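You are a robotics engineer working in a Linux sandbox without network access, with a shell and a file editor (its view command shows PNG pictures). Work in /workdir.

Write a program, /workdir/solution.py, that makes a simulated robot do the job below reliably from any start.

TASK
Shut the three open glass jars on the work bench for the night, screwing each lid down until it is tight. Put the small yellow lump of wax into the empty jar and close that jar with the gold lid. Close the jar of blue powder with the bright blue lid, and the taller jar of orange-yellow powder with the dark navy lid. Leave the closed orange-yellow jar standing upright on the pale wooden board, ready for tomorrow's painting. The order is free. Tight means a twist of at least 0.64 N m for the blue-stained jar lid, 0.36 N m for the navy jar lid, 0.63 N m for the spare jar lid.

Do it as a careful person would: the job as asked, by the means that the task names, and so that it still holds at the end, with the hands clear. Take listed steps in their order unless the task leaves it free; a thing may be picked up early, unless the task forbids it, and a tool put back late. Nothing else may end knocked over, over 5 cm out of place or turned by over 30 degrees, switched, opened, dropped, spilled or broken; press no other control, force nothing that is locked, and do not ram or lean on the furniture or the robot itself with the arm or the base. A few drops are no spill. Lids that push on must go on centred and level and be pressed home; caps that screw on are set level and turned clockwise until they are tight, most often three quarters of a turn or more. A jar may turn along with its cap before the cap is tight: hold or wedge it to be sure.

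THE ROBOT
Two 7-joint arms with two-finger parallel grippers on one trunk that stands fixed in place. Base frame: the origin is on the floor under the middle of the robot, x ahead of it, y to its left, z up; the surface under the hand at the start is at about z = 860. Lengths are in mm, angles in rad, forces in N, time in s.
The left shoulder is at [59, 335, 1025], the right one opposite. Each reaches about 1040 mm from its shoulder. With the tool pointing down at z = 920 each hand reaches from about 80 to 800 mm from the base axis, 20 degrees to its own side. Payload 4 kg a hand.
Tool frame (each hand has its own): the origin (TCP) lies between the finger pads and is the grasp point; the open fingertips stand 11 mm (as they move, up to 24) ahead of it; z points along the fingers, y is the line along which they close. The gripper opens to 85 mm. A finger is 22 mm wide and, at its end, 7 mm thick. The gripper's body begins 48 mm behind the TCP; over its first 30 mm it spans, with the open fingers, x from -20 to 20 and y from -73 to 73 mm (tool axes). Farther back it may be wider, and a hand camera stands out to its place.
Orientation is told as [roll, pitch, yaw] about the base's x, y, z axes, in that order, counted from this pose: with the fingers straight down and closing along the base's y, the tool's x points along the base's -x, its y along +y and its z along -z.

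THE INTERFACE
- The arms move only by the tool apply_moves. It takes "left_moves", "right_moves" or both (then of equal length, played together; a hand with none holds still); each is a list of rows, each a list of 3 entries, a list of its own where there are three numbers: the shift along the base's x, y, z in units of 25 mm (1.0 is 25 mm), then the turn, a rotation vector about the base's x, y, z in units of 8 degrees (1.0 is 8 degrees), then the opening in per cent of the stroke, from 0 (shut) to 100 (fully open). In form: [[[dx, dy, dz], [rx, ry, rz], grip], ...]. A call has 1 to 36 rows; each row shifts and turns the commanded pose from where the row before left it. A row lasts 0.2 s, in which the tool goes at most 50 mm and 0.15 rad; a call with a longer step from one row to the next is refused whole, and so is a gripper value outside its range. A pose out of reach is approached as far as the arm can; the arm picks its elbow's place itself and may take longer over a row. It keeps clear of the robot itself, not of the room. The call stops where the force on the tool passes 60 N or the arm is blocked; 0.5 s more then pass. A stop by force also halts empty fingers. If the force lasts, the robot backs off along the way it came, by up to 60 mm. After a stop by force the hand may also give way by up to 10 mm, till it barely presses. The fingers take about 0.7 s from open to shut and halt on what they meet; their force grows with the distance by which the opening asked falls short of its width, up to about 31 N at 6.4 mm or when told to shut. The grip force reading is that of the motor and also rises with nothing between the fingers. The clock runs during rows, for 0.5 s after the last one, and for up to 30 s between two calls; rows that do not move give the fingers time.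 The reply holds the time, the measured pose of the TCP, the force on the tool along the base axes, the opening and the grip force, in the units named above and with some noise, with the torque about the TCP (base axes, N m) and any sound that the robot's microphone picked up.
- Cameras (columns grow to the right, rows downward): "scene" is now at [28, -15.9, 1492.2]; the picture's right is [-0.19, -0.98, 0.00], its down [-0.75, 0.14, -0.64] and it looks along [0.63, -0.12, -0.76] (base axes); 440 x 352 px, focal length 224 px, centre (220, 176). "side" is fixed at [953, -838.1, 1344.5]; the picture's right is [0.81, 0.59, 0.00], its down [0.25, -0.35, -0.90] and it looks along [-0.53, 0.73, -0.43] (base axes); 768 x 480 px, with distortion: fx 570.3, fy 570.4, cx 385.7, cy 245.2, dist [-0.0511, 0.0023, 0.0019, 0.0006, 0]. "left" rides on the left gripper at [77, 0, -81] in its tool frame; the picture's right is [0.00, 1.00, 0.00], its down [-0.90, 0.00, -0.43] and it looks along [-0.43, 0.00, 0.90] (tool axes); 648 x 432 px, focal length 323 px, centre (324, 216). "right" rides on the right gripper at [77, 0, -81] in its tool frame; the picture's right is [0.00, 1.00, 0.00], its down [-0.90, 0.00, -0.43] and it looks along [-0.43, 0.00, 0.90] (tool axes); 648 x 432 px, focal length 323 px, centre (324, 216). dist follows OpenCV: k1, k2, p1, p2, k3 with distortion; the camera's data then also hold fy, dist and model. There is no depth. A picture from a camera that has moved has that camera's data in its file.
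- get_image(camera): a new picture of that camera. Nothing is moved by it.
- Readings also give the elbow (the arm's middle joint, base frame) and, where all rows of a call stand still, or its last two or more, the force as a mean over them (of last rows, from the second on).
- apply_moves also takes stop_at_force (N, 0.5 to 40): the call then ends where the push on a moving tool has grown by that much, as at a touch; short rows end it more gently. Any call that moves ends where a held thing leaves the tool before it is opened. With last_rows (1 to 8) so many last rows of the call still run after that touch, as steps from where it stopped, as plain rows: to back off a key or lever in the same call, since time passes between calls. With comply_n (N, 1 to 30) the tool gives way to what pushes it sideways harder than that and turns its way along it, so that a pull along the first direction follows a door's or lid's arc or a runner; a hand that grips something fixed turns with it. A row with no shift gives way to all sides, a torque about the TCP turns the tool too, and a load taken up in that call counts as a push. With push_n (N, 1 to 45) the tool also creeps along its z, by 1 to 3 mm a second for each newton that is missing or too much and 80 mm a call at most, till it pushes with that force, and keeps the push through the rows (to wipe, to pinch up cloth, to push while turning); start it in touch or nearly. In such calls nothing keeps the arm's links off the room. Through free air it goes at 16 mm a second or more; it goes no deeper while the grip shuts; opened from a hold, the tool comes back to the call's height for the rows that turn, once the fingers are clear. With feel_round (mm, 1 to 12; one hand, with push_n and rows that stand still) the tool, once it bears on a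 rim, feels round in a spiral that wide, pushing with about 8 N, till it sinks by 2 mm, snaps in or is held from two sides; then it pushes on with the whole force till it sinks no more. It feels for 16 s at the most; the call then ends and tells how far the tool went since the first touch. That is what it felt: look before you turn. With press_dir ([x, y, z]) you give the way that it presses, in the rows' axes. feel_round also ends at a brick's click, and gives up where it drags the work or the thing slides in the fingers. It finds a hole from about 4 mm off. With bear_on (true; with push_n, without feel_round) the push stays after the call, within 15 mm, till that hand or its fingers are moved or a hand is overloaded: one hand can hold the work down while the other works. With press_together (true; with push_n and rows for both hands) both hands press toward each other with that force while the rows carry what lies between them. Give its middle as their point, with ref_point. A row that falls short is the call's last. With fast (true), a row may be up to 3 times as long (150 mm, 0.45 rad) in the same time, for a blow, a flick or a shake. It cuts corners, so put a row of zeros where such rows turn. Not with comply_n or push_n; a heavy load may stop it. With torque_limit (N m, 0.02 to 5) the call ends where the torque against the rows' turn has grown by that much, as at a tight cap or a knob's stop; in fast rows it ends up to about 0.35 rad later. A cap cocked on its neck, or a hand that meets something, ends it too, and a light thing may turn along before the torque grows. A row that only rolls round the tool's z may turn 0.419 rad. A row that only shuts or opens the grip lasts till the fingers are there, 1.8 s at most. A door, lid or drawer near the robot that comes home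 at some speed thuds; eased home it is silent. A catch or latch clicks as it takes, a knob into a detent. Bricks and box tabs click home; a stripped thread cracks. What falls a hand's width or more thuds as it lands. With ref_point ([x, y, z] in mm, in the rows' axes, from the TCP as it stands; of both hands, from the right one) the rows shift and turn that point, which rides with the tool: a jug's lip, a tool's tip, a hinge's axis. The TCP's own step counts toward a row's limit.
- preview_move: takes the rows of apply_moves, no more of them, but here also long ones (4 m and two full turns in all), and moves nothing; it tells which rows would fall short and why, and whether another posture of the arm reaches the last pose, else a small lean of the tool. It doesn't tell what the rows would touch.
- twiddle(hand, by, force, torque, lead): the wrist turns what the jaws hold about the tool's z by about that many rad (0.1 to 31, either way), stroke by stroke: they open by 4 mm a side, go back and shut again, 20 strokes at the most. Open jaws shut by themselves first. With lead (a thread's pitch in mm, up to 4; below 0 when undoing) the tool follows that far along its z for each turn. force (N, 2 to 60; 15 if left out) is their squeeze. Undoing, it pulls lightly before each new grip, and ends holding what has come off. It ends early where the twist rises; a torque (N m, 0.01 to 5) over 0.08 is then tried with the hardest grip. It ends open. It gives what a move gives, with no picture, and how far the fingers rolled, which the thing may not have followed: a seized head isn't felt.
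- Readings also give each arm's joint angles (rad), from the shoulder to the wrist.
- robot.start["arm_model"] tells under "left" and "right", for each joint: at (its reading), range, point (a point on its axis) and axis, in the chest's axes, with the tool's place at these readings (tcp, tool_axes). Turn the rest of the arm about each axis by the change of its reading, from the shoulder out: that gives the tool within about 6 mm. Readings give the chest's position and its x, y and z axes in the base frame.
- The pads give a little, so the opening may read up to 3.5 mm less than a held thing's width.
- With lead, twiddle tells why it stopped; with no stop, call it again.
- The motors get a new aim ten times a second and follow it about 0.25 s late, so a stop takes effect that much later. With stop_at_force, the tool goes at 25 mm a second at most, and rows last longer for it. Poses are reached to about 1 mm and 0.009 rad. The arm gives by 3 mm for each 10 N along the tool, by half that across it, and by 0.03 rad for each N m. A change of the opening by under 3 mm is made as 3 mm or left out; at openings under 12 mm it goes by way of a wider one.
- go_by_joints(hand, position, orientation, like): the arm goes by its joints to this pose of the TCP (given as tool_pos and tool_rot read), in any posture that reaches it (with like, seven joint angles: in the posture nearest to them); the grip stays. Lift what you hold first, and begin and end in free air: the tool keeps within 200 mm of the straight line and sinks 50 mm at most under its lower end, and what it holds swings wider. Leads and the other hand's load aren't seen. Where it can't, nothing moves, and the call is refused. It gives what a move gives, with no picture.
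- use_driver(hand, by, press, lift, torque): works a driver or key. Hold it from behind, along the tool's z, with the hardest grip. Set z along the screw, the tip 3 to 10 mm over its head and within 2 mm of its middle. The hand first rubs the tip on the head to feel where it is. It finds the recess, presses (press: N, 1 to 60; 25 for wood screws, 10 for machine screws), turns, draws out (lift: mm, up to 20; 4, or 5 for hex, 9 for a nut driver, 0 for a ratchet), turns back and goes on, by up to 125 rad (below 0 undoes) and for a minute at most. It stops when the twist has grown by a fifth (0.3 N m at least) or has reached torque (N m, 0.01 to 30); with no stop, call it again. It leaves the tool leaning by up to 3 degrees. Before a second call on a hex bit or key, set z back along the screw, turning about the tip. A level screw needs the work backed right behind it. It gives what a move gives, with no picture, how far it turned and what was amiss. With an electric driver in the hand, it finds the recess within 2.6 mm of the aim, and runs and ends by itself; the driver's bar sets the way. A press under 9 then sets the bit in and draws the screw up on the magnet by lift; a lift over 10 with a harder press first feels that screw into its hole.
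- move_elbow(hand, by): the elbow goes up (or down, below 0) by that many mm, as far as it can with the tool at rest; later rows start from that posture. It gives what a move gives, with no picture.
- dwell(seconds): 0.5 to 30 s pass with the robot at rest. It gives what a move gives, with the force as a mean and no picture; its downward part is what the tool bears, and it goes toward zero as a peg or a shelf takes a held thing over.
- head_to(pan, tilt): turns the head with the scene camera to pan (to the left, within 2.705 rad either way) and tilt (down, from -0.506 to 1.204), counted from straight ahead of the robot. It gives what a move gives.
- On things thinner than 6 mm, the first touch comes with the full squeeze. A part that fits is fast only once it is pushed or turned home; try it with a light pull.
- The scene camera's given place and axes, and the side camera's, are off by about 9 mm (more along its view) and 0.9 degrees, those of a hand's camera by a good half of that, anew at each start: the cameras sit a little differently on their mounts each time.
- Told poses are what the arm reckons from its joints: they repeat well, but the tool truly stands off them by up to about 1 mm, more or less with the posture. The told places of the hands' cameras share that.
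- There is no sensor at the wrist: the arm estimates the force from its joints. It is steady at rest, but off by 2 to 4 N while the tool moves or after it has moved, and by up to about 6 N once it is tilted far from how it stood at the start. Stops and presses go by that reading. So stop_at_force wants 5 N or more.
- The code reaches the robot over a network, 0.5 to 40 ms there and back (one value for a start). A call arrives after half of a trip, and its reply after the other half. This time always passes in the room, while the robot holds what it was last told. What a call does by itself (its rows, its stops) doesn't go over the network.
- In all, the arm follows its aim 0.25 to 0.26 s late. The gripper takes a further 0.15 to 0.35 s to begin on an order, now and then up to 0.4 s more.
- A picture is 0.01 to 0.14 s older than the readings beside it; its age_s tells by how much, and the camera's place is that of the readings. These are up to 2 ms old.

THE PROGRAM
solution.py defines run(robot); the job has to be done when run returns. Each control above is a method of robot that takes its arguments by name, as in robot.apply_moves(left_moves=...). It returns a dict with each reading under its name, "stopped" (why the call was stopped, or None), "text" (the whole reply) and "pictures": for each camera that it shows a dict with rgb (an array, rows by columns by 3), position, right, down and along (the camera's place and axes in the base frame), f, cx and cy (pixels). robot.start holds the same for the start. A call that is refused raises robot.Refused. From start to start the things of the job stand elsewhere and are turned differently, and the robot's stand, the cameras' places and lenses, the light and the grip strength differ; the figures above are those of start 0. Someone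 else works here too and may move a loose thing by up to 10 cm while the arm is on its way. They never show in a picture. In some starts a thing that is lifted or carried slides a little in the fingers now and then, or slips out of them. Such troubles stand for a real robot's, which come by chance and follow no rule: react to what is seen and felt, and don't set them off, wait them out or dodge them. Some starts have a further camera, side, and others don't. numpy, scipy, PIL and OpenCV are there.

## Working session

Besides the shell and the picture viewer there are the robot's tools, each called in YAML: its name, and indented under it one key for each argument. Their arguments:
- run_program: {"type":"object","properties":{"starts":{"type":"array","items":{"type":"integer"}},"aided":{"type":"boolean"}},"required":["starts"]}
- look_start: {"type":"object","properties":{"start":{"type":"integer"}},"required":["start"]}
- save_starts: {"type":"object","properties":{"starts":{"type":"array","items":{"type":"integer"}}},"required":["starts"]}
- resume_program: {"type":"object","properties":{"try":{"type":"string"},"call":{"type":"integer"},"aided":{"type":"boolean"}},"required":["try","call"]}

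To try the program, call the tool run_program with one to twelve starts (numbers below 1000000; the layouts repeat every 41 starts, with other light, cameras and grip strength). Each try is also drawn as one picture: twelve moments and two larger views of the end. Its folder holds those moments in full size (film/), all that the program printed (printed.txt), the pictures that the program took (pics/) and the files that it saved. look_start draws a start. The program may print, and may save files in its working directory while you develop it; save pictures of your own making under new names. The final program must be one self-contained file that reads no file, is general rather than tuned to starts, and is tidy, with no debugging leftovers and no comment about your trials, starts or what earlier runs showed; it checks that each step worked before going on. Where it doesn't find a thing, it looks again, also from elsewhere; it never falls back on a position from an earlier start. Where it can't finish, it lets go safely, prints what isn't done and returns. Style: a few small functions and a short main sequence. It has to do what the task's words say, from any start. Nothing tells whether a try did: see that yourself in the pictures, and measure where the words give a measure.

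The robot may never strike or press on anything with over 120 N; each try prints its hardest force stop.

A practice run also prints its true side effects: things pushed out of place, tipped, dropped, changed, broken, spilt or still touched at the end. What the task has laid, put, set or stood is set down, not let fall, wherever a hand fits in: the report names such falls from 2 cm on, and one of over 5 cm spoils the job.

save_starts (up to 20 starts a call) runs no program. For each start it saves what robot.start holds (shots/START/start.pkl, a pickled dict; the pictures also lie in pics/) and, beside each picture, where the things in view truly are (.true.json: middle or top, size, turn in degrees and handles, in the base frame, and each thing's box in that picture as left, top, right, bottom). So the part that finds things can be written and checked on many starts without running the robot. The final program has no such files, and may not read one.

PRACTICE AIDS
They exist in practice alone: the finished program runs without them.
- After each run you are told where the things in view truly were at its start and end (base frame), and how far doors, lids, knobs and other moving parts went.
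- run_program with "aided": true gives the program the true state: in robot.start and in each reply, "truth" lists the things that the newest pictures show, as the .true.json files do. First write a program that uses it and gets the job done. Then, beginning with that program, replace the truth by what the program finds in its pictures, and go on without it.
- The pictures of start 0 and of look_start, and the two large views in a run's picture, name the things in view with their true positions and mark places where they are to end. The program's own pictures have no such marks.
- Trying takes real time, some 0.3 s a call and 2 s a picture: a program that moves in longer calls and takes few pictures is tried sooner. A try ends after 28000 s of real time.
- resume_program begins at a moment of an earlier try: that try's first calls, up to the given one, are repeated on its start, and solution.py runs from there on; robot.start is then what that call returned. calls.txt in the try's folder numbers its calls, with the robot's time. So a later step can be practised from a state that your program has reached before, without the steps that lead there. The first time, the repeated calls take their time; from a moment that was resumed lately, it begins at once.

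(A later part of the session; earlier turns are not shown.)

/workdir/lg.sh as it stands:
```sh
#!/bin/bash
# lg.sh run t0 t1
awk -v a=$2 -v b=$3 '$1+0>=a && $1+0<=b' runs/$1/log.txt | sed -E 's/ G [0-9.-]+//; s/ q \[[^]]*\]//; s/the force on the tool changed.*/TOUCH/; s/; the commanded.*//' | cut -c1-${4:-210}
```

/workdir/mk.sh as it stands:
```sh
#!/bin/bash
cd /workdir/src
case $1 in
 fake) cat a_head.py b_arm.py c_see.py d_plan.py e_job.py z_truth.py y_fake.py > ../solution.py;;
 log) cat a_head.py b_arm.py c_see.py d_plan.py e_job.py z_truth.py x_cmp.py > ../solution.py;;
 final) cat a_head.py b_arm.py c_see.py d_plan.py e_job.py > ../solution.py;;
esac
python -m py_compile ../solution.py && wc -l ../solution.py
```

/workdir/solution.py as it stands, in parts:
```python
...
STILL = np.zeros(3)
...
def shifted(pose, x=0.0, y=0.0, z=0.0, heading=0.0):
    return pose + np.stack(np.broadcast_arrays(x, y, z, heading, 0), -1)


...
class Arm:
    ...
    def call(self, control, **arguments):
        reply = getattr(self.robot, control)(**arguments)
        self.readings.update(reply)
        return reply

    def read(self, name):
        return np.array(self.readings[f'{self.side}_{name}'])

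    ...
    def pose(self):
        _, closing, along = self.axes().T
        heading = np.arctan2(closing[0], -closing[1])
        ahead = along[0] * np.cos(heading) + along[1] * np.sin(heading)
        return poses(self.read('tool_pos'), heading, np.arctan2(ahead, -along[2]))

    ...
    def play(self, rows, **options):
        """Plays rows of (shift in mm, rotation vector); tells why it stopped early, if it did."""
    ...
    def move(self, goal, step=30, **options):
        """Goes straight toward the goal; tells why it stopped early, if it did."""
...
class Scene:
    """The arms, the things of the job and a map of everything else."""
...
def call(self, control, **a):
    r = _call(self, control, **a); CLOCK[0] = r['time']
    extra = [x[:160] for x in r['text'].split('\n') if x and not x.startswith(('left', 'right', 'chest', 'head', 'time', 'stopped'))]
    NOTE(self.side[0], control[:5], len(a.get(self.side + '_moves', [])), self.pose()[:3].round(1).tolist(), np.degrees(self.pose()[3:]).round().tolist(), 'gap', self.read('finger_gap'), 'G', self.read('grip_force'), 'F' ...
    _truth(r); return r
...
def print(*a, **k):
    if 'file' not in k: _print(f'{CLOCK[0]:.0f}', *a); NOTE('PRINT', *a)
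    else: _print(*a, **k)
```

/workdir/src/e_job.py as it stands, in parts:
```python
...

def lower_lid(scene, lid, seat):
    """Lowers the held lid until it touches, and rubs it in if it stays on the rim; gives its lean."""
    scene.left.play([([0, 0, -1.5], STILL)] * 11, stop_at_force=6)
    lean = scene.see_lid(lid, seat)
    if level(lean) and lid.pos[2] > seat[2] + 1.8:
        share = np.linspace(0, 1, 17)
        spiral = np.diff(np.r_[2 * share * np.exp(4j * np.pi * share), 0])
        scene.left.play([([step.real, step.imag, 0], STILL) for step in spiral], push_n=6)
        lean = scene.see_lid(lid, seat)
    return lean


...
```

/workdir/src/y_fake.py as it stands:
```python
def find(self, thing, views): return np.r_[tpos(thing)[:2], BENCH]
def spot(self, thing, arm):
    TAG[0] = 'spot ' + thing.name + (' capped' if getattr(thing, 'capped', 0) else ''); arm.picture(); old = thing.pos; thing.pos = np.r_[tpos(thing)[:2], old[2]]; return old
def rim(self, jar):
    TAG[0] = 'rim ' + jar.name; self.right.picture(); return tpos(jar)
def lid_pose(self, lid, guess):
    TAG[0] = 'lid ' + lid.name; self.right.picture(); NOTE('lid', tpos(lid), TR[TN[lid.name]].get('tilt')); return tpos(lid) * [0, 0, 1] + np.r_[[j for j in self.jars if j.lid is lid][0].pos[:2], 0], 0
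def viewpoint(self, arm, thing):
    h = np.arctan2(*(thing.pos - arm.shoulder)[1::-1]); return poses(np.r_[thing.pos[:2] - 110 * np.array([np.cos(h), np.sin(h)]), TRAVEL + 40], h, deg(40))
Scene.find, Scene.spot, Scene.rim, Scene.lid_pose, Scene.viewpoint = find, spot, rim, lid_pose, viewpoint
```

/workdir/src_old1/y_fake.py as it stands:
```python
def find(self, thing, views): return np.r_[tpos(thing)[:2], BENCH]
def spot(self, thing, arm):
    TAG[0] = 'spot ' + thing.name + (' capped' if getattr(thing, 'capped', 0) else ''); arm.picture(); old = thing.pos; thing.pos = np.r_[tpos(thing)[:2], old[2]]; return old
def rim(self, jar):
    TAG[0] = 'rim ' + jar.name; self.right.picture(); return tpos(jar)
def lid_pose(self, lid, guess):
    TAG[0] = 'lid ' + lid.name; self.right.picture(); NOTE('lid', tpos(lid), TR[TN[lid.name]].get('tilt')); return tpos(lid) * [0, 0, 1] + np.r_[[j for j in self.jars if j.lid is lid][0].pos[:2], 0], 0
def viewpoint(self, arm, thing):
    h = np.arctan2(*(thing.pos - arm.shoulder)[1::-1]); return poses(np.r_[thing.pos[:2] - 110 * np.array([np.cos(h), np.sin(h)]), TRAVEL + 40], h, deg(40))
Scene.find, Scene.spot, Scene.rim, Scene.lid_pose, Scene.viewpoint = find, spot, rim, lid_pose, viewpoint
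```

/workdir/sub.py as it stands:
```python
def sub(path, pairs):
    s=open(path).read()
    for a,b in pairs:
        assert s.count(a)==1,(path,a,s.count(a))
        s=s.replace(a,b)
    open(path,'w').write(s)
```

```bash
cd /workdir && grep -n " 19[0-2]\.[0-9] s" runs/034_start235/calls.txt; grep -n " 82[3-5]\.[0-9] s" runs/034_start209/calls.txt; grep -n "feel_round" -B3 -A3 runs/009_start0/solution.py | head -20; ./mk.sh final >/dev/null; cat >> solution.py <<'E'


def run(robot):
    scene = Scene(robot)
    left = scene.left
    left.opening = scene.right.opening = 0.0
    def state(tag, reply=None):
        T = {t['name']: t for t in robot.get_image(camera='right')['truth']}
        jar, lid = (T['ochre pigment jar'], T['navy jar lid']) if left.pose()[2] > 975 else (T['spare jar'], T['spare jar lid'])
        extra = [x[-60:] for x in reply['text'].split('\n') if 'since the first' in x] + [(reply['stopped'] or '')[:70]] if reply else ''
        print(tag, round(left.readings['time']), 'tool', left.pose()[:3].round(1), 'F', left.read('wrist_force'), 'lid-jar', np.subtract(lid['centre'], jar['centre']), 'tilt', lid.get('tilt'), 'jar', jar['centre'][:2], extra)
    def feel():
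        return left.call('apply_moves', left_moves=[[[0, 0, 0], [0, 0, 0], 0]] * 3, push_n=8, feel_round=4)
    state('start')
    top = left.pose()
    state('feel', feel())
    centre = left.pose()
    for dx, dy in [(2, 0), (0, -3), (-3, 1.5), (1, 3.5), (-1.5, -1.5), (3.5, -2)]:
        left.move(shifted(left.pose(), z=12))
        left.move(np.r_[centre[:2] + [dx, dy], top[2] + 5, top[3:]])
        left.play([([0, 0, -1.5], STILL)] * 11, stop_at_force=6)
        state(f'touch {dx} {dy}')
        state('   feel', feel())
E
```

```text
79:79 190.1 s apply_moves
80:80 190.1 s get_image
81:81 192.3 s apply_moves
82:82 192.3 s get_image
375:375 823.2 s apply_moves
376:376 823.2 s get_image
377:377 825.1 s apply_moves
378:378 825.1 s get_image
96-            P = np.c_[r * np.cos(a), r * np.sin(a), 0 * a]
97-            b.call('apply_moves', left_moves=[[list(x / 25), [0, 0, 0], 0] for x in np.diff(P, axis=0)], push_n=6); st('   spiral')
98-        else:
99:            b.call('apply_moves', left_moves=[[[0,0,0],[0,0,0],0]]*4, push_n=10, feel_round=4); st('   feel')
100-        b.call('apply_moves', left_moves=[[[0,0,0],[0,0,0],0]]*4, push_n=12); st('   push')
101-        b.move('left', b.pose('left')[0] + 14 * Z)
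```

resume_program:
  try: "034_start235"
  call: 81
  aided: true

```text
start 235: the program ran to its end; ended at 337 s after 39 calls; force stops 0; side effects: ochre jar is still touched; ochre jar/cap is still touched; picture: runs/035_start235/film.png
truly, at the start (base frame, mm): wax lump middle [567.0, 82.0, 865.0], turned -36.0 degrees; spare jar middle [551.0, 211.0, 903.0], turned -32.0 degrees; blue pigment jar middle [699.0, 287.0, 903.0], turned 174.0 degrees; ochre pigment jar middle [875.0, -137.0, 918.0], turned 137.0 degrees; birch painting panel middle [600.0, -296.0, 869.0], turned 73.0 degrees; spare jar lid middle [430.0, 300.0, 865.0], turned -90.0 degrees; blue-stained jar lid middle [530.0, 350.0, 865.0], turned -90.0 degrees; navy jar lid middle [490.0, 50.0, 865.0], turned -90.0 degrees; white tissue middle [647.0, -74.0, 861.0], its own corners [[618.0, 0.0, 861.0], [577.0, -112.0, 860.0], [675.0, -148.0, 860.0], [716.0, -36.0, 862.0]], 100% lying open; lilac tissue middle [649.0, -53.0, 860.0], its own corners [[627.0, 24.0, 860.0], [576.0, -85.0, 860.0], [671.0, -129.0, 860.0], [722.0, -21.0, 860.0]], 100% lying open; pencil middle [671.0, 8.0, 863.0], turned 157.0 degrees; pigment spoon middle [650.0, 425.0, 867.0], turned 5.0 degrees
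truly, at the end (base frame, mm): wax lump middle [567.0, 82.0, 865.0], turned -36.0 degrees; spare jar middle [551.0, 211.0, 903.0], turned -32.0 degrees; blue pigment jar middle [699.0, 287.0, 903.0], turned 174.0 degrees; ochre pigment jar middle [682.0, 167.0, 918.0], turned 141.0 degrees; birch painting panel middle [600.0, -296.0, 869.0], turned 73.0 degrees; navy jar lid middle [681.0, 166.0, 976.0], turned -66.0 degrees; typed paper slip middle [780.0, 159.0, 860.0], its own corners [[784.0, 176.0, 860.0], [771.0, 145.0, 860.0], [776.0, 143.0, 860.0], [789.0, 174.0, 860.0]], 100% lying open; pencil middle [671.0, 8.0, 863.0], turned 157.0 degrees; wide bristle brush middle [857.0, 200.0, 865.0], turned -83.0 degrees; red flat brush middle [872.0, 182.0, 865.0], turned -78.0 degrees; thin wooden brush middle [873.0, 215.0, 863.0], turned -75.0 degrees; purple flat brush middle [880.0, 223.0, 865.0], turned -74.0 degrees; lilac tissue middle [649.0, -53.0, 860.0], its own corners [[627.0, 24.0, 860.0], [576.0, -85.0, 860.0], [671.0, -129.0, 860.0], [722.0, -21.0, 860.0]], 100% lying open; tin of yellow wax middle [861.0, 8.0, 918.0], turned -90.0 degrees; wooden bristle brush middle [909.0, 201.0, 865.0], turned -80.0 degrees; blue-stained jar lid middle [530.0, 350.0, 865.0], turned -90.0 degrees
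truly, parts that move: right hot plate heat dial turns from 210 (shut) to 0 (open) degrees: 210 at the start, 210 to 210 on the way, 210 at the end
start 192 tool [681.3 168.1 991.9] F [ 0.8 -1.2  1.2] lid-jar [ 0. -2. 63.] tilt 0 jar [681.0, 170.0] 
feel 209 tool [681.  173.  986.8] F [-6.5 -2.6  6.1] lid-jar [ 0.  1. 58.] tilt 1 jar [680.0, 172.0] ['the left tool went since the first touch: [-0.3, 4.7, -4.8]', '']
touch 2 0 214 tool [683.5 175.3 991.4] F [-1.3 -0.8  1.1] lid-jar [ 2.  5. 63.] tilt 0 jar [681.0, 170.0] 
   feel 231 tool [680.2 173.2 986.5] F [-2.4 -2.1  7.8] lid-jar [ 1.  0. 58.] tilt 0 jar [679.0, 173.0] ['the left tool went since the first touch: [-3.4, -1.9, -4.7]', '']
touch 0 -3 235 tool [681.6 172.3 990.8] F [1.8 0.  0.7] lid-jar [ 0.  2. 63.] tilt 1 jar [681.0, 170.0] 
   feel 252 tool [680.9 174.2 986. ] F [-0.4 -1.7  7.6] lid-jar [ 0.  1. 58.] tilt 1 jar [680.0, 172.0] ['the left tool went since the first touch: [-0.4, 2.0, -4.6]', '']
touch -3 1.5 256 tool [679.1 174.9 986.2] F [ 3.6 -3.1  0.7] lid-jar [ 0.  2. 58.] tilt 2 jar [679.0, 172.0] 
   feel 273 tool [681.3 166.1 986. ] F [7.5 6.8 7.2] lid-jar [-1. -2. 58.] tilt 2 jar [682.0, 167.0] ['the left tool went since the first touch: [2.3, -8.7, -0.3]', '']
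touch 1 3.5 278 tool [680.  170.9 985.9] F [ 4.8  2.1 -0.4] lid-jar [-1. -2. 58.] tilt 1 jar [680.0, 171.0] 
   feel 295 tool [682.6 168.  985.5] F [0.4 2.3 9.2] lid-jar [-1.  0. 59.] tilt 1 jar [683.0, 167.0] ['the left tool went since the first touch: [2.9, -3.0, -0.4]', '']
touch -1.5 -1.5 299 tool [679.1 168.7 989.4] F [ 0.4 -1.4  1.1] lid-jar [-2. -2. 63.] tilt 2 jar [681.0, 170.0] 
   feel 316 tool [682.7 166.6 985.3] F [0.2 2.1 7.7] lid-jar [ 0.  0. 58.] tilt 1 jar [683.0, 166.0] ['the left tool went since the first touch: [3.5, -1.7, -4.1]', '']
touch 3.5 -2 320 tool [684.1 169.2 989.9] F [ 0.1 -0.1  1.3] lid-jar [ 3. -1. 63.] tilt 1 jar [681.0, 169.0] 
   feel 337 tool [681.7 167.4 984.4] F [3.  1.5 6.9] lid-jar [-1. -1. 58.] tilt 1 jar [682.0, 167.0] ['the left tool went since the first touch: [-2.5, -1.6, -5.2]', '']
```

resume_program:
  try: "034_start209"
  call: 377
  aided: true

```text
start 209: the program ran to its end; ended at 938 s after 39 calls; force stops 0; side effects: spare jar is still touched; spare jar/cap is still touched; picture: runs/036_start209/film.png
truly, at the start (base frame, mm): wax lump middle [310.0, -132.0, 865.0], turned -155.0 degrees; spare jar middle [634.0, 169.0, 903.0], turned 130.0 degrees; blue pigment jar middle [793.0, 387.0, 903.0], turned 128.0 degrees; ochre pigment jar middle [870.0, -138.0, 918.0], turned 49.0 degrees; birch painting panel middle [737.0, -256.0, 869.0], turned -87.0 degrees; navy jar lid middle [490.0, 50.0, 865.0], turned -90.0 degrees; white tissue middle [647.0, -74.0, 861.0], its own corners [[618.0, 0.0, 861.0], [577.0, -112.0, 860.0], [675.0, -148.0, 860.0], [716.0, -36.0, 862.0]], 100% lying open; lilac tissue middle [649.0, -53.0, 860.0], its own corners [[627.0, 24.0, 860.0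], [576.0, -84.0, 860.0], [671.0, -129.0, 860.0], [722.0, -21.0, 860.0]], 100% lying open; spare jar lid middle [430.0, 300.0, 865.0], turned -90.0 degrees; pencil middle [671.0, 8.0, 863.0], turned 157.0 degrees; blue-stained jar lid middle [530.0, 350.0, 865.0], turned -90.0 degrees
truly, at the end (base frame, mm): wax lump middle [631.0, 254.0, 871.0], turned 74.0 degrees; spare jar middle [652.0, 254.0, 903.0], turned 136.0 degrees; blue pigment jar middle [793.0, 387.0, 903.0], turned 128.0 degrees; ochre pigment jar middle [738.0, -258.0, 936.0], turned 47.0 degrees; birch painting panel middle [737.0, -256.0, 869.0], turned -87.0 degrees; spare jar lid middle [652.0, 254.0, 946.0], turned -85.0 degrees; blue-stained jar lid middle [530.0, 350.0, 865.0], turned -90.0 degrees; typed paper slip middle [780.0, 160.0, 860.0], its own corners [[784.0, 176.0, 860.0], [771.0, 145.0, 860.0], [776.0, 143.0, 860.0], [789.0, 174.0, 860.0]], 100% lying open; pigment spoon middle [650.0, 425.0, 867.0], turned 5.0 degrees; wide bristle brush middle [857.0, 200.0, 865.0], turned -82.0 degrees; thin wooden brush middle [873.0, 216.0, 863.0], turned -75.0 degrees; purple flat brush middle [880.0, 223.0, 865.0], turned -74.0 degrees; red flat brush middle [872.0, 182.0, 865.0], turned -78.0 degrees; pencil middle [671.0, 8.0, 863.0], turned 157.0 degrees; wooden bristle brush middle [909.0, 201.0, 865.0], turned -80.0 degrees; right hot plate heat dial middle [848.0, 475.0, 903.0], turned to 210.0 degrees (shut 210.0, open 0.0)
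truly, parts that move: right hot plate heat dial turns from 210 (shut) to 0 (open) degrees: 210 at the start, 210 to 210 on the way, 210 at the end
start 825 tool [650.7 253.4 966. ] F [-1.3  1.   2.1] lid-jar [ 1.  1. 48.] tilt 0 jar [649.0, 252.0] 
feel 842 tool [648.7 247.4 961.7] F [ 8.5 11.1  6.3] lid-jar [-1. -1. 44.] tilt 1 jar [649.0, 248.0] ['the left tool went since the first touch: [-2.4, -6.0, -4.2]', '']
touch 2 0 845 tool [649.7 245.1 969.1] F [-1.7  1.7  3.3] lid-jar [-1. -4. 49.] tilt 0 jar [650.0, 249.0] 
   feel 852 tool [649.7 247.2 962.7] F [ 0.7 -0.4  1. ] lid-jar [-2. -2. 43.] tilt 3 jar [651.0, 249.0] ['the left tool went since the first touch: [-0.3, 1.7, -5.8]', 'stopped in row 3 (left hand): it sank and bears again, or is held from']
touch 0 -3 856 tool [648.6 246.  967.1] F [-0.5  0.3  1.3] lid-jar [-3. -4. 48.] tilt 3 jar [651.0, 249.0] 
   feel 866 tool [651.9 251.2 961.2] F [ 0.  -1.7  0. ] lid-jar [-1.  0. 44.] tilt 0 jar [652.0, 251.0] ['the left tool went since the first touch: [3.0, 5.3, -5.2]', 'stopped in row 3 (left hand): it sank and bears again, or is held from']
touch -3 1.5 870 tool [644.7 248.6 966. ] F [0.3 2.5 2.2] lid-jar [-7. -3. 48.] tilt 1 jar [651.0, 251.0] 
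   feel 887 tool [643.8 247.5 965.3] F [1.1 0.9 8.8] lid-jar [-7. -4. 48.] tilt 1 jar [651.0, 251.0] ['the left tool went since the first touch: [-1.3, -1.2, -0.2]', '']
touch 1 3.5 890 tool [650.5 251.4 965.4] F [-1.   2.6  1.5] lid-jar [-2.  0. 48.] tilt 1 jar [652.0, 251.0] 
   feel 907 tool [649.5 252.1 961. ] F [ 3.8 -4.3  8.6] lid-jar [ 0.  0. 43.] tilt 0 jar [649.0, 252.0] ['the left tool went since the first touch: [-0.9, 1.0, -4.2]', '']
touch -1.5 -1.5 910 tool [646.5 247.8 966.1] F [-0.4  0.3  2.4] lid-jar [-6. -4. 48.] tilt 1 jar [652.0, 251.0] 
   feel 918 tool [644.  238.9 965.1] F [3.3 0.4 8.9] lid-jar [ -8. -11.  48.] tilt 1 jar [651.0, 249.0] ['the left tool went since the first touch: [-3.4, -8.9, -0.4]', '']
touch 3.5 -2 921 tool [652.5 245.1 966. ] F [1.2 1.1 2. ] lid-jar [ 0. -6. 48.] tilt 1 jar [652.0, 251.0] 
   feel 938 tool [652.3 254.3 961.1] F [-9.  -4.9 10.2] lid-jar [ 0.  0. 43.] tilt 0 jar [652.0, 254.0] ['the left tool went since the first touch: [-0.3, 9.0, -4.7]', '']
```

```bash
cd /workdir && python - <<'E'
from sub import sub
sub('src/e_job.py',[('''def lower_lid(scene, lid, seat):''','''def rub_in(arm):
    """Rubs the held lid over the rim in a widening spiral until it sinks."""
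    share, on_rim = np.sqrt(np.linspace(0, 1, 41)), arm.pose()[2]
    for steps in np.diff(4.5 * share * np.exp(6j * np.pi * share)).reshape(-1, 2):
        arm.play([([step.real, step.imag, 0], STILL) for step in steps], push_n=6)
        if arm.pose()[2] < on_rim - 3:
            return


def lower_lid(scene, lid, seat):'''),
('''        share = np.linspace(0, 1, 17)
        spiral = np.diff(np.r_[2 * share * np.exp(4j * np.pi * share), 0])
        scene.left.play([([step.real, step.imag, 0], STILL) for step in spiral], push_n=6)
''','''        rub_in(scene.left)
''')])
E
cat > t_rub.py <<'E'


def run(robot):
    scene = Scene(robot)
    left = scene.left
    left.opening = scene.right.opening = 0.0
    tall = left.pose()[2] > 975
    def state():
        T = {t['name']: t for t in robot.get_image(camera='right')['truth']}
        jar, lid = (T['ochre pigment jar'], T['navy jar lid']) if tall else (T['spare jar'], T['spare jar lid'])
        return np.subtract(lid['centre'], jar['centre']) - [0, 0, 58 if tall else 43], lid.get('tilt'), np.array(jar['centre'][:2])
    top = left.pose()
    off, _, home = state()
    centre = top[:2] - off[:2]
    for dx, dy in [off[:2], (2, 0), (0, -3), (-3, 1.5), (1, 3.5), (-1.5, -1.5), (3, -2), (0, 2), (-2.5, 0), (2, 2)]:
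        left.move(shifted(left.pose(), z=12))
        left.move(np.r_[centre + [dx, dy], top[2] + 5, top[3:]])
        left.play([([0, 0, -1.5], STILL)] * 11, stop_at_force=6)
        a, t, p = state(), left.readings['time'], left.pose()
        if a[0][2] > 2:
            rub_in(left)
        b = state()
        print(a[0], a[1], '->', b[0], b[1], 'jar', b[2] - home, f"{left.readings['time'] - t:.0f}s", 'tool', (left.pose() - p)[:3].round(1), 'F', left.read('wrist_force'))
E
./mk.sh final >/dev/null; cat t_rub.py >> solution.py
```

```text
(no output)
```

resume_program:
  try: "034_start235"
  call: 81
  aided: true

```text
start 235: the program ran to its end; ended at 293 s after 123 calls; force stops 0; side effects: ochre jar is still touched; ochre jar/cap is still touched; picture: runs/037_start235/film.png
truly, at the start (base frame, mm): wax lump middle [567.0, 82.0, 865.0], turned -36.0 degrees; spare jar middle [551.0, 211.0, 903.0], turned -32.0 degrees; blue pigment jar middle [699.0, 287.0, 903.0], turned 174.0 degrees; ochre pigment jar middle [875.0, -137.0, 918.0], turned 137.0 degrees; birch painting panel middle [600.0, -296.0, 869.0], turned 73.0 degrees; spare jar lid middle [430.0, 300.0, 865.0], turned -90.0 degrees; blue-stained jar lid middle [530.0, 350.0, 865.0], turned -90.0 degrees; navy jar lid middle [490.0, 50.0, 865.0], turned -90.0 degrees; white tissue middle [647.0, -74.0, 861.0], its own corners [[618.0, 0.0, 861.0], [577.0, -112.0, 860.0], [675.0, -148.0, 860.0], [716.0, -36.0, 862.0]], 100% lying open; lilac tissue middle [649.0, -53.0, 860.0], its own corners [[627.0, 24.0, 860.0], [576.0, -85.0, 860.0], [671.0, -129.0, 860.0], [722.0, -21.0, 860.0]], 100% lying open; pencil middle [671.0, 8.0, 863.0], turned 157.0 degrees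; pigment spoon middle [650.0, 425.0, 867.0], turned 5.0 degrees
truly, at the end (base frame, mm): wax lump middle [567.0, 82.0, 865.0], turned -36.0 degrees; spare jar middle [551.0, 211.0, 903.0], turned -32.0 degrees; blue pigment jar middle [699.0, 287.0, 903.0], turned 174.0 degrees; ochre pigment jar middle [681.0, 168.0, 918.0], turned 141.0 degrees; birch painting panel middle [600.0, -296.0, 869.0], turned 73.0 degrees; navy jar lid middle [681.0, 168.0, 976.0], turned -64.0 degrees; typed paper slip middle [780.0, 159.0, 860.0], its own corners [[784.0, 176.0, 860.0], [771.0, 145.0, 860.0], [776.0, 143.0, 860.0], [789.0, 174.0, 860.0]], 100% lying open; pencil middle [671.0, 8.0, 863.0], turned 157.0 degrees; wide bristle brush middle [857.0, 200.0, 865.0], turned -83.0 degrees; red flat brush middle [872.0, 182.0, 865.0], turned -78.0 degrees; thin wooden brush middle [873.0, 215.0, 863.0], turned -75.0 degrees; purple flat brush middle [880.0, 223.0, 865.0], turned -74.0 degrees; lilac tissue middle [649.0, -53.0, 860.0], its own corners [[627.0, 24.0, 860.0], [576.0, -85.0, 860.0], [671.0, -129.0, 860.0], [722.0, -21.0, 860.0]], 100% lying open; tin of yellow wax middle [861.0, 8.0, 918.0], turned -90.0 degrees; wooden bristle brush middle [909.0, 201.0, 865.0], turned -80.0 degrees; blue-stained jar lid middle [530.0, 350.0, 865.0], turned -90.0 degrees
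[ 0. -2.  5.] 1 -> [ 0. -1.  0.] 0 jar [-1.  1.] 4s tool [-0.6  2.6 -4.5] F [ 1.  -0.1  2.4]
[2. 1. 6.] 1 -> [0. 0. 0.] 0 jar [0. 0.] 6s tool [-2.3 -1.7 -5.9] F [0.  0.4 1.2]
[ 0. -3.  5.] 0 -> [0. 0. 0.] 0 jar [-1.  0.] 10s tool [-0.5  3.2 -4.6] F [ 0.  -1.5  1.5]
[-3.  1.  7.] 1 -> [-3.  1.  4.] 2 jar [0. 0.] 4s tool [ 0.   0.6 -3.1] F [ 2.9 -1.9  5.1]
[1. 3. 5.] 1 -> [0. 0. 0.] 0 jar [0. 0.] 6s tool [-0.8 -3.1 -4.6] F [-1.9 -1.2  2.5]
[-2. -1.  5.] 0 -> [0. 0. 0.] 0 jar [-1. -1.] 3s tool [ 0.9  0.6 -4.5] F [ 0.3 -0.3  1.8]
[ 3. -1.  5.] 0 -> [-1.  0.  0.] 0 jar [ 1. -1.] 5s tool [-2.1  0.3 -4.5] F [-1.1 -0.9  1.1]
[-1.  4.  5.] 0 -> [1. 0. 1.] 1 jar [ 0. -1.] 7s tool [ 1.2 -3.1 -4.2] F [-4.1 -2.6  3.3]
[-3.  2.  9.] 1 -> [-2.  0.  5.] 0 jar [ 0. -3.] 8s tool [ 1.2 -1.4 -4.5] F [-0.2 -0.1  2.5]
[2. 4. 5.] 1 -> [0. 0. 0.] 0 jar [ 0. -2.] 15s tool [-2.7 -2.9 -5.1] F [-1.4  0.3  2.1]
```

resume_program:
  try: "034_start209"
  call: 377
  aided: true

```text
start 209: the program ran to its end; ended at 938 s after 136 calls; force stops 0; side effects: spare jar is still touched; spare jar/cap is still touched; picture: runs/038_start209/film.png
truly, at the start (base frame, mm): wax lump middle [310.0, -132.0, 865.0], turned -155.0 degrees; spare jar middle [634.0, 169.0, 903.0], turned 130.0 degrees; blue pigment jar middle [793.0, 387.0, 903.0], turned 128.0 degrees; ochre pigment jar middle [870.0, -138.0, 918.0], turned 49.0 degrees; birch painting panel middle [737.0, -256.0, 869.0], turned -87.0 degrees; navy jar lid middle [490.0, 50.0, 865.0], turned -90.0 degrees; white tissue middle [647.0, -74.0, 861.0], its own corners [[618.0, 0.0, 861.0], [577.0, -112.0, 860.0], [675.0, -148.0, 860.0], [716.0, -36.0, 862.0]], 100% lying open; lilac tissue middle [649.0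, -53.0, 860.0], its own corners [[627.0, 24.0, 860.0], [576.0, -84.0, 860.0], [671.0, -129.0, 860.0], [722.0, -21.0, 860.0]], 100% lying open; spare jar lid middle [430.0, 300.0, 865.0], turned -90.0 degrees; pencil middle [671.0, 8.0, 863.0], turned 157.0 degrees; blue-stained jar lid middle [530.0, 350.0, 865.0], turned -90.0 degrees
truly, at the end (base frame, mm): spare jar middle [649.0, 251.0, 903.0], turned 135.0 degrees; blue pigment jar middle [793.0, 387.0, 903.0], turned 128.0 degrees; ochre pigment jar middle [738.0, -258.0, 936.0], turned 47.0 degrees; birch painting panel middle [737.0, -256.0, 869.0], turned -87.0 degrees; spare jar lid middle [649.0, 251.0, 947.0], turned -84.0 degrees; blue-stained jar lid middle [530.0, 350.0, 865.0], turned -90.0 degrees; typed paper slip middle [780.0, 160.0, 860.0], its own corners [[784.0, 176.0, 860.0], [771.0, 145.0, 860.0], [776.0, 143.0, 860.0], [789.0, 174.0, 860.0]], 100% lying open; pigment spoon middle [650.0, 425.0, 867.0], turned 5.0 degrees; wide bristle brush middle [857.0, 200.0, 865.0], turned -82.0 degrees; thin wooden brush middle [873.0, 216.0, 863.0], turned -75.0 degrees; purple flat brush middle [880.0, 223.0, 865.0], turned -74.0 degrees; red flat brush middle [872.0, 182.0, 865.0], turned -78.0 degrees; pencil middle [671.0, 8.0, 863.0], turned 157.0 degrees; wooden bristle brush middle [909.0, 201.0, 865.0], turned -80.0 degrees; right hot plate heat dial middle [848.0, 475.0, 903.0], turned to 210.0 degrees (shut 210.0, open 0.0); lilac tissue middle [649.0, -53.0, 860.0], its own corners [[627.0, 24.0, 860.0], [576.0, -84.0, 860.0], [671.0, -129.0, 860.0], [722.0, -21.0, 860.0]], 100% lying open
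truly, parts that move: right hot plate heat dial turns from 210 (shut) to 0 (open) degrees: 210 at the start, 210 to 210 on the way, 210 at the end
[1. 1. 5.] 0 -> [-1.  0.  0.] 0 jar [0. 0.] 6s tool [-2.2 -1.7 -4.4] F [-0.2  3.6 -0.8]
[4. 0. 5.] 0 -> [0. 0. 0.] 0 jar [ 0. -1.] 14s tool [-3.  -1.3 -4.4] F [2.3 4.1 1.3]
[0. 0. 0.] 0 -> [0. 0. 0.] 0 jar [0. 0.] 0s tool [0. 0. 0.] F [ 0.4 -1.   2.7]
[-2.  2.  5.] 0 -> [-1.  0.  0.] 0 jar [0. 0.] 7s tool [ 1.1 -1.8 -4.4] F [0.9 0.5 2.6]
[1. 4. 5.] 0 -> [-1.  0.  1.] 0 jar [0. 0.] 15s tool [-1.5 -4.3 -3.8] F [1.  1.4 0.6]
[ 0. -2.  5.] 0 -> [0. 0. 0.] 0 jar [ 0. -1.] 2s tool [ 0.5  0.9 -4.5] F [-0.3  1.   0.9]
[ 4. -1.  5.] 1 -> [0. 0. 1.] 0 jar [ 0. -1.] 13s tool [-4.3  0.3 -4.8] F [ 2.7  1.7 -0.6]
[1. 2. 5.] 1 -> [0. 0. 0.] 0 jar [-1.  0.] 6s tool [-2.1 -1.7 -4.2] F [3.6 1.8 7.4]
[-1.  1.  5.] 0 -> [0. 0. 0.] 0 jar [0. 0.] 2s tool [ 0.4 -0.6 -3.8] F [0.7 1.  0.7]
[2. 3. 5.] 0 -> [0. 0. 1.] 0 jar [ 0. -1.] 15s tool [-1.7 -3.7 -4.5] F [0.8 2.1 1.2]
```

```bash
cd /workdir && python - <<'E'
from sub import sub
sub('src/e_job.py',[('''    scene.left.play([([0, 0, -1.5], STILL)] * 11, stop_at_force=6)
''','''    scene.left.play([([0, 0, -1.5], STILL)] * 11, stop_at_force=6)
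    scene.left.play([(STILL, STILL)] * 4, push_n=5)
''')])
sub('t_rub.py',[('''stop_at_force=6)
''','''stop_at_force=6)
        left.play([(STILL, STILL)] * 4, push_n=5)
'''),('(2, 2)]','(2, 2), (0, 0), (0.7, 0), (0, -1), (-1.2, 0.5), (1, 1)]')])
E
./mk.sh final >/dev/null; cat t_rub.py >> solution.py; ./lg.sh 034_start212 300 324 150 | grep -v "LOC\|~ navy\|~ ochre" | tail -12;  ./lg.sh 034_start212 450 462 150 | tail -10; ./lg.sh 034_start209 450 464 150 | tail -7
```

```text
 312.6 r apply 1 [612.5, -225.4, 884.8] [-10.0, 0.0] gap 27.6 F [1.9, 1.1, -1.2] 
 314.1 r apply 3 [612.5, -225.4, 884.9] [-10.0, 0.0] gap 18.5 F [1.7, 1.0, -1.1] 
 315.8 r apply 3 [612.5, -225.4, 884.9] [-10.0, 0.0] gap 16.8 F [1.7, 1.0, -1.2] 
 316.9 r apply 3 [612.5, -225.3, 884.9] [-10.0, 0.0] gap 16.8 F [1.8, 0.9, -1.2] 
 318.6 r apply 2 [612.7, -224.8, 909.3] [-10.0, 0.0] gap 16.8 F [0.9, 0.6, -1.1] 
 318.6    ~ wax lump [612.0, -225.0, 865.0] -> [613.0, -225.0, 889.0] 127.0 0
 320.7 r apply 8 [543.9, -111.1, 1022.4] [-10.0, 0.0] gap 16.8 F [1.4, 0.3, -2.1] 
 320.7    ~ wax lump [613.0, -225.0, 889.0] -> [544.0, -111.0, 1002.0] 127.0 0
 321.5 r apply 12 [523.6, -76.9, 1022.2] [-10.0, 1.0] gap 0.0 F [0.3, -0.8, -0.2] stopped in row 3 (right hand): the held thing left the tool
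 321.5    ~ wax lump [544.0, -111.0, 1002.0] -> [513.0, -150.0, 865.0] 150.0 159
 322.6 r apply 3 [523.7, -76.9, 1022.2] [-10.0, 0.0] gap 0.0 F [0.5, -0.8, -0.3] 
 322.6 PRINT While trying to put the wax into the empty jar: the wax slipped out of the fingers.
 450.0 r apply 15 [513.2, -149.0, 888.3] [10.0, -0.0] gap 28.3 F [0.8, 1.5, 0.8] 
 451.9 r apply 8 [512.5, -149.2, 883.7] [10.0, -0.0] gap 28.3 F [1.0, -0.8, 0.1] stopped in row 7 (right hand): TOUCH
 452.6 r apply 1 [512.7, -149.2, 885.0] [10.0, -0.0] gap 28.3 F [1.1, -0.1, -1.0] 
 454.0 r apply 3 [512.7, -149.2, 885.1] [10.0, -0.0] gap 19.2 F [1.1, -0.2, -1.0] 
 455.3 r apply 3 [512.7, -149.2, 885.1] [10.0, -0.0] gap 13.7 F [1.0, -0.3, -1.0] 
 455.3    ~ wax lump [513.0, -150.0, 865.0] -> [515.0, -150.0, 868.0] -175.0 121
 461.2 r apply 3 [512.7, -149.2, 885.1] [10.0, -0.0] gap 9.2 F [1.2, -0.3, -1.0] 
 461.2    ~ wax lump [515.0, -150.0, 868.0] -> [509.0, -150.0, 874.0] -169.0 89
 461.2 PRINT While trying to put the wax into the empty jar: the fingers missed the wax.
 459.0 l apply 6 [341.5, -105.5, 1022.9] [70.0, -0.0] gap 17.3 F [-0.6, 0.8, 0.8] 
 459.0    ~ wax lump [310.0, -132.0, 889.0] -> [341.0, -107.0, 1003.0] -155.0 0
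 462.3 l apply 16 [588.6, 93.2, 1021.4] [70.0, -0.0] gap 0.0 F [1.7, 1.0, -1.6] stopped in row 15 (left hand): the held thing left the tool
 462.3    ~ wax lump [341.0, -107.0, 1003.0] -> [552.0, 219.0, 865.0] 24.0 150
 463.4 l apply 3 [588.6, 93.2, 1021.5] [70.0, -0.0] gap 0.0 F [0.2, -0.6, -0.3] 
 463.4    ~ wax lump [552.0, 219.0, 865.0] -> [553.0, 216.0, 865.0] 38.0 155
 463.4 PRINT While trying to put the wax into the empty jar: the wax slipped out of the fingers.
```

resume_program:
  try: "034_start235"
  call: 81
  aided: true

```text
start 235: the program ran to its end; ended at 345 s after 174 calls; force stops 0; side effects: ochre jar is still touched; ochre jar/cap is still touched; picture: runs/039_start235/film.png
truly, at the start (base frame, mm): wax lump middle [567.0, 82.0, 865.0], turned -36.0 degrees; spare jar middle [551.0, 211.0, 903.0], turned -32.0 degrees; blue pigment jar middle [699.0, 287.0, 903.0], turned 174.0 degrees; ochre pigment jar middle [875.0, -137.0, 918.0], turned 137.0 degrees; birch painting panel middle [600.0, -296.0, 869.0], turned 73.0 degrees; spare jar lid middle [430.0, 300.0, 865.0], turned -90.0 degrees; blue-stained jar lid middle [530.0, 350.0, 865.0], turned -90.0 degrees; navy jar lid middle [490.0, 50.0, 865.0], turned -90.0 degrees; white tissue middle [647.0, -74.0, 861.0], its own corners [[618.0, 0.0, 861.0], [577.0, -112.0, 860.0], [675.0, -148.0, 860.0], [716.0, -36.0, 862.0]], 100% lying open; lilac tissue middle [649.0, -53.0, 860.0], its own corners [[627.0, 24.0, 860.0], [576.0, -85.0, 860.0], [671.0, -129.0, 860.0], [722.0, -21.0, 860.0]], 100% lying open; pencil middle [671.0, 8.0, 863.0], turned 157.0 degrees; pigment spoon middle [650.0, 425.0, 867.0], turned 5.0 degrees
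truly, at the end (base frame, mm): wax lump middle [567.0, 82.0, 865.0], turned -36.0 degrees; spare jar middle [551.0, 211.0, 903.0], turned -32.0 degrees; blue pigment jar middle [699.0, 287.0, 903.0], turned 174.0 degrees; ochre pigment jar middle [681.0, 167.0, 918.0], turned 141.0 degrees; birch painting panel middle [600.0, -296.0, 869.0], turned 73.0 degrees; navy jar lid middle [681.0, 167.0, 976.0], turned -64.0 degrees; typed paper slip middle [780.0, 159.0, 860.0], its own corners [[784.0, 176.0, 860.0], [771.0, 145.0, 860.0], [776.0, 143.0, 860.0], [789.0, 174.0, 860.0]], 100% lying open; pencil middle [671.0, 8.0, 863.0], turned 157.0 degrees; wide bristle brush middle [857.0, 200.0, 865.0], turned -83.0 degrees; red flat brush middle [872.0, 182.0, 865.0], turned -78.0 degrees; thin wooden brush middle [873.0, 215.0, 863.0], turned -75.0 degrees; purple flat brush middle [880.0, 223.0, 865.0], turned -74.0 degrees; lilac tissue middle [649.0, -53.0, 860.0], its own corners [[627.0, 24.0, 860.0], [576.0, -85.0, 860.0], [671.0, -129.0, 860.0], [722.0, -21.0, 860.0]], 100% lying open; tin of yellow wax middle [861.0, 8.0, 918.0], turned -90.0 degrees; wooden bristle brush middle [909.0, 201.0, 865.0], turned -80.0 degrees; blue-stained jar lid middle [530.0, 350.0, 865.0], turned -90.0 degrees
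[ 0. -2.  5.] 1 -> [0. 0. 1.] 2 jar [0. 0.] 10s tool [ 0.3  2.2 -4. ] F [-1.5 -2.7  3.2]
[2. 0. 5.] 2 -> [0. 0. 0.] 0 jar [-1.  0.] 5s tool [-2.6  0.7 -5. ] F [-1.1 -2.   0.6]
[-1. -2.  5.] 1 -> [0. 0. 0.] 0 jar [-1.  0.] 4s tool [-0.4  2.4 -4.2] F [ 1.4  0.3 -1.7]
[-3.  3.  7.] 1 -> [-1.  2.  4.] 1 jar [ 0. -1.] 7s tool [ 1.5 -1.4 -3.2] F [-0.7  1.5  6. ]
[1. 4. 5.] 1 -> [0. 0. 0.] 0 jar [0. 0.] 7s tool [-0.8 -2.6 -4.7] F [-3.2 -0.9 -2.3]
[-1. -1.  5.] 0 -> [0. 0. 0.] 0 jar [ 0. -2.] 2s tool [ 1.2  0.5 -4.9] F [ 0.8  2.7 -1.8]
[1. 1. 5.] 1 -> [0. 0. 0.] 0 jar [ 0. -1.] 5s tool [-2.   0.1 -4.7] F [ 0.6 -1.6 -0.2]
[-1.  4.  5.] 0 -> [0. 0. 0.] 0 jar [ 1. -1.] 7s tool [ 1.1 -2.8 -4.6] F [-2.2 -1.9 -0.2]
[-3.  2.  7.] 1 -> [-2.  1.  4.] 1 jar [ 1. -2.] 7s tool [ 1.4 -1.6 -3.2] F [-1.9 -0.9  5.2]
[1. 3. 5.] 1 -> [0. 0. 0.] 0 jar [ 1. -2.] 6s tool [-0.5 -3.1 -4.6] F [-2.4 -1.  -0.3]
[ 0. -1.  1.] 1 -> [ 0. -1.  1.] 1 jar [ 0. -1.] 0s tool [0. 0. 0.] F [ 0.4 -1.  -2.1]
[0. 2. 5.] 0 -> [1. 0. 0.] 0 jar [ 1. -3.] 2s tool [ 0.4 -1.3 -4.5] F [-3.  -1.5 -1.1]
[0. 0. 0.] 0 -> [0. 0. 0.] 0 jar [ 0. -3.] 0s tool [0. 0. 0.] F [ 1.2 -0.7  4.9]
[-2.  3.  5.] 1 -> [0. 0. 0.] 0 jar [ 0. -2.] 8s tool [ 1.3 -2.2 -4.8] F [-1.1 -3.5  3.9]
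[0. 3. 5.] 1 -> [0. 0. 0.] 0 jar [ 0. -3.] 6s tool [ 0.  -1.9 -4.8] F [-0.7  1.   0.6]
```

```bash
cd /workdir && python - <<'E'
from sub import sub
sub('src/e_job.py',[('on_rim - 3:','on_rim - 3.5:')])
E
cat rt.py | head -50; echo ----; cat pl.py | head -60
```

```text
# draws the planned carrying routes on the map
from pl import *
ims=[]
for run in sys.argv[1:]:
    sc,L=replay(run); H=(sc.room<0).sum(2)*8
    im=cv2.cvtColor(np.where(H==0,255,np.clip(190-H,0,255)).astype('u1'),cv2.COLOR_GRAY2BGR)[:230,40:330]; im=cv2.resize(im,None,fx=2,fy=2,interpolation=0)
    px=lambda p:(int((p[1]+800-160)/2),int((p[0]-100)/2))
    for t in sc.loose: cv2.circle(im,px(t.pos),int(t.radius/2),(0,160,0),1)
    o=[]
    def route(jar,goal):
        a,g=sc.plan_carry(jar,goal); a.pose=lambda:g; a.load=jar; a.read=lambda n:66; t=time.time()
        r=sc.plan_route(a,S.shifted(g,*(goal-jar.pos))); a.load=None; path=S.way(r[:2],r[1:],200).reshape(-1,5); ld=np.vstack([S.circle(33.5,z,48) for z in np.linspace(0,jar.height,9)])+jar.pos-g[:3]
        o.append((int(r[0,2]-g[2]),int(r[1,2]-g[2]),'L',int(sc.clearance(path[:,None,:3]+ld,0,[jar]).min()),'H',int(sc.clearance(*S.hand_spheres(path,66),[jar]).min())))
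        P=r[:,:3]-g[:3]+jar.pos
        for p,q in zip(P,P[1:]): cv2.line(im,px(p),px(q),(0,0,255) if jar is sc.tall else (255,0,0),2)
        jar.pos=goal
    for jar in (sc.tall,sc.empty,sc.blue):
        home=jar.pos; spot=sc.plan_spot(jar)
        if S.distance(spot,home)>5: route(jar,spot)
        if jar is sc.empty: sc.loose.remove(sc.wax)
        sc.loose.remove(jar.lid); jar.capped=True
        if jar is sc.tall: home=sc.board.pos+[0,0,18]
        if S.distance(jar.pos,home)>20: route(jar,home)
    print(run,' | '.join(' '.join(map(str,x)) for x in o)); ims.append(im[::-1,::-1].copy())
mont(ims,3,'v/a.png',1)
----
# offline planning check on the survey pictures of a run
from ds import *
def replay(run):
    L=[s for s in shots(run) if s['tag']=='survey'][:14]; sc=scene(); it=iter(L)
    for a in sc.arms:
        a.travel=lambda g:None; a.park=lambda:None; a.picture=lambda:pic(next(it)); a.robot.Refused=KeyError
        a.mount=[s for s in L if s['side']==a.side][0]['mount']
    cal=S.calibrate; S.calibrate=lambda p,m:m; sc.survey(); S.calibrate=cal
    return sc,L
f=lambda p:np.r_[p[:3],np.degrees(p[3:])].round().astype(int).tolist()
if __name__=='__main__':
  C=[]; ch=S.cheapest
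  def cheapest(c,p): C.append(round(float(c.min()),2)); return ch(c,p)
  S.cheapest=cheapest
  for run in sys.argv[1:]:
    sc,L=replay(run); print(run)
    for jar in (sc.tall,sc.empty,sc.blue):
      try:
        C.clear(); t=time.time(); home=jar.pos; spot=sc.plan_spot(jar); o=f'  {jar.name[:6]} {f(home)[:2]}->{f(spot)[:2]}'
        if S.distance(spot,home)>5: a,g=sc.plan_carry(jar,spot); o+=f' {a.side[0]}{f(g)[3:]}'; jar.pos=spot
        if jar is sc.empty: a,p,d=sc.plan_wax(); o+=f' wax {a.side[0]}{f(p)} {f(d)[3]}'; a.pose=lambda:p; a.load=sc.wax; a.read=lambda n:15; r=sc.plan_route(a,S.drawn_back(d,60,60)); a.load=None; sc.wax.pos=jar.pos; va,v=sc.plan_view(sc.wax); o+=f' see {va.side[0]}{f(v)[2:]}'; sc.loose.remove(sc.wax)
        h=S.HOLD_HEADINGS[cheapest(sc.closing_cost(jar,jar.pos,S.HOLD_HEADINGS),'hold')]; o+=f' hold {np.degrees(h):.0f}'
        picks=S.poses(jar.lid.pos+[0,0,19.5],S.HEADINGS,0); pk=picks[cheapest(sc.approach_cost(sc.left,picks,85,jar.lid)+0.2*abs(S.HEADINGS-h),'lid')]
        l,r=sc.arms; l.pose=lambda:pk; l.load=jar.lid; l.read=lambda n:61; r.load=jar; r.pose=lambda:S.jar_grasp(jar,jar.pos,h,S.HOLD_TILT)
        rt=sc.plan_route(l,S.poses(jar.pos+[0,0,jar.height-4.7+19.5],h,0)); o+=f' lid lift {rt[0,2]-pk[2]:.0f}'; l.load=r.load=None
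        sc.loose.remove(jar.lid); jar.capped=True
        if jar is sc.tall: va,v=sc.plan_view(sc.board); o+=' '+va.side[0]; home=sc.board.pos+[0,0,18]; a,g=sc.plan_carry(jar,home); o+=f' board {f(v)} {a.side[0]}{f(g)[3:]}'
        jar.pos=home; print('  ',jar.name[:5],C,o[o.index(' lid lift'):][:13],'<<<' if max(C)>4 else '')
      except S.Failed as e: print(o,'FAIL',e,C)
```

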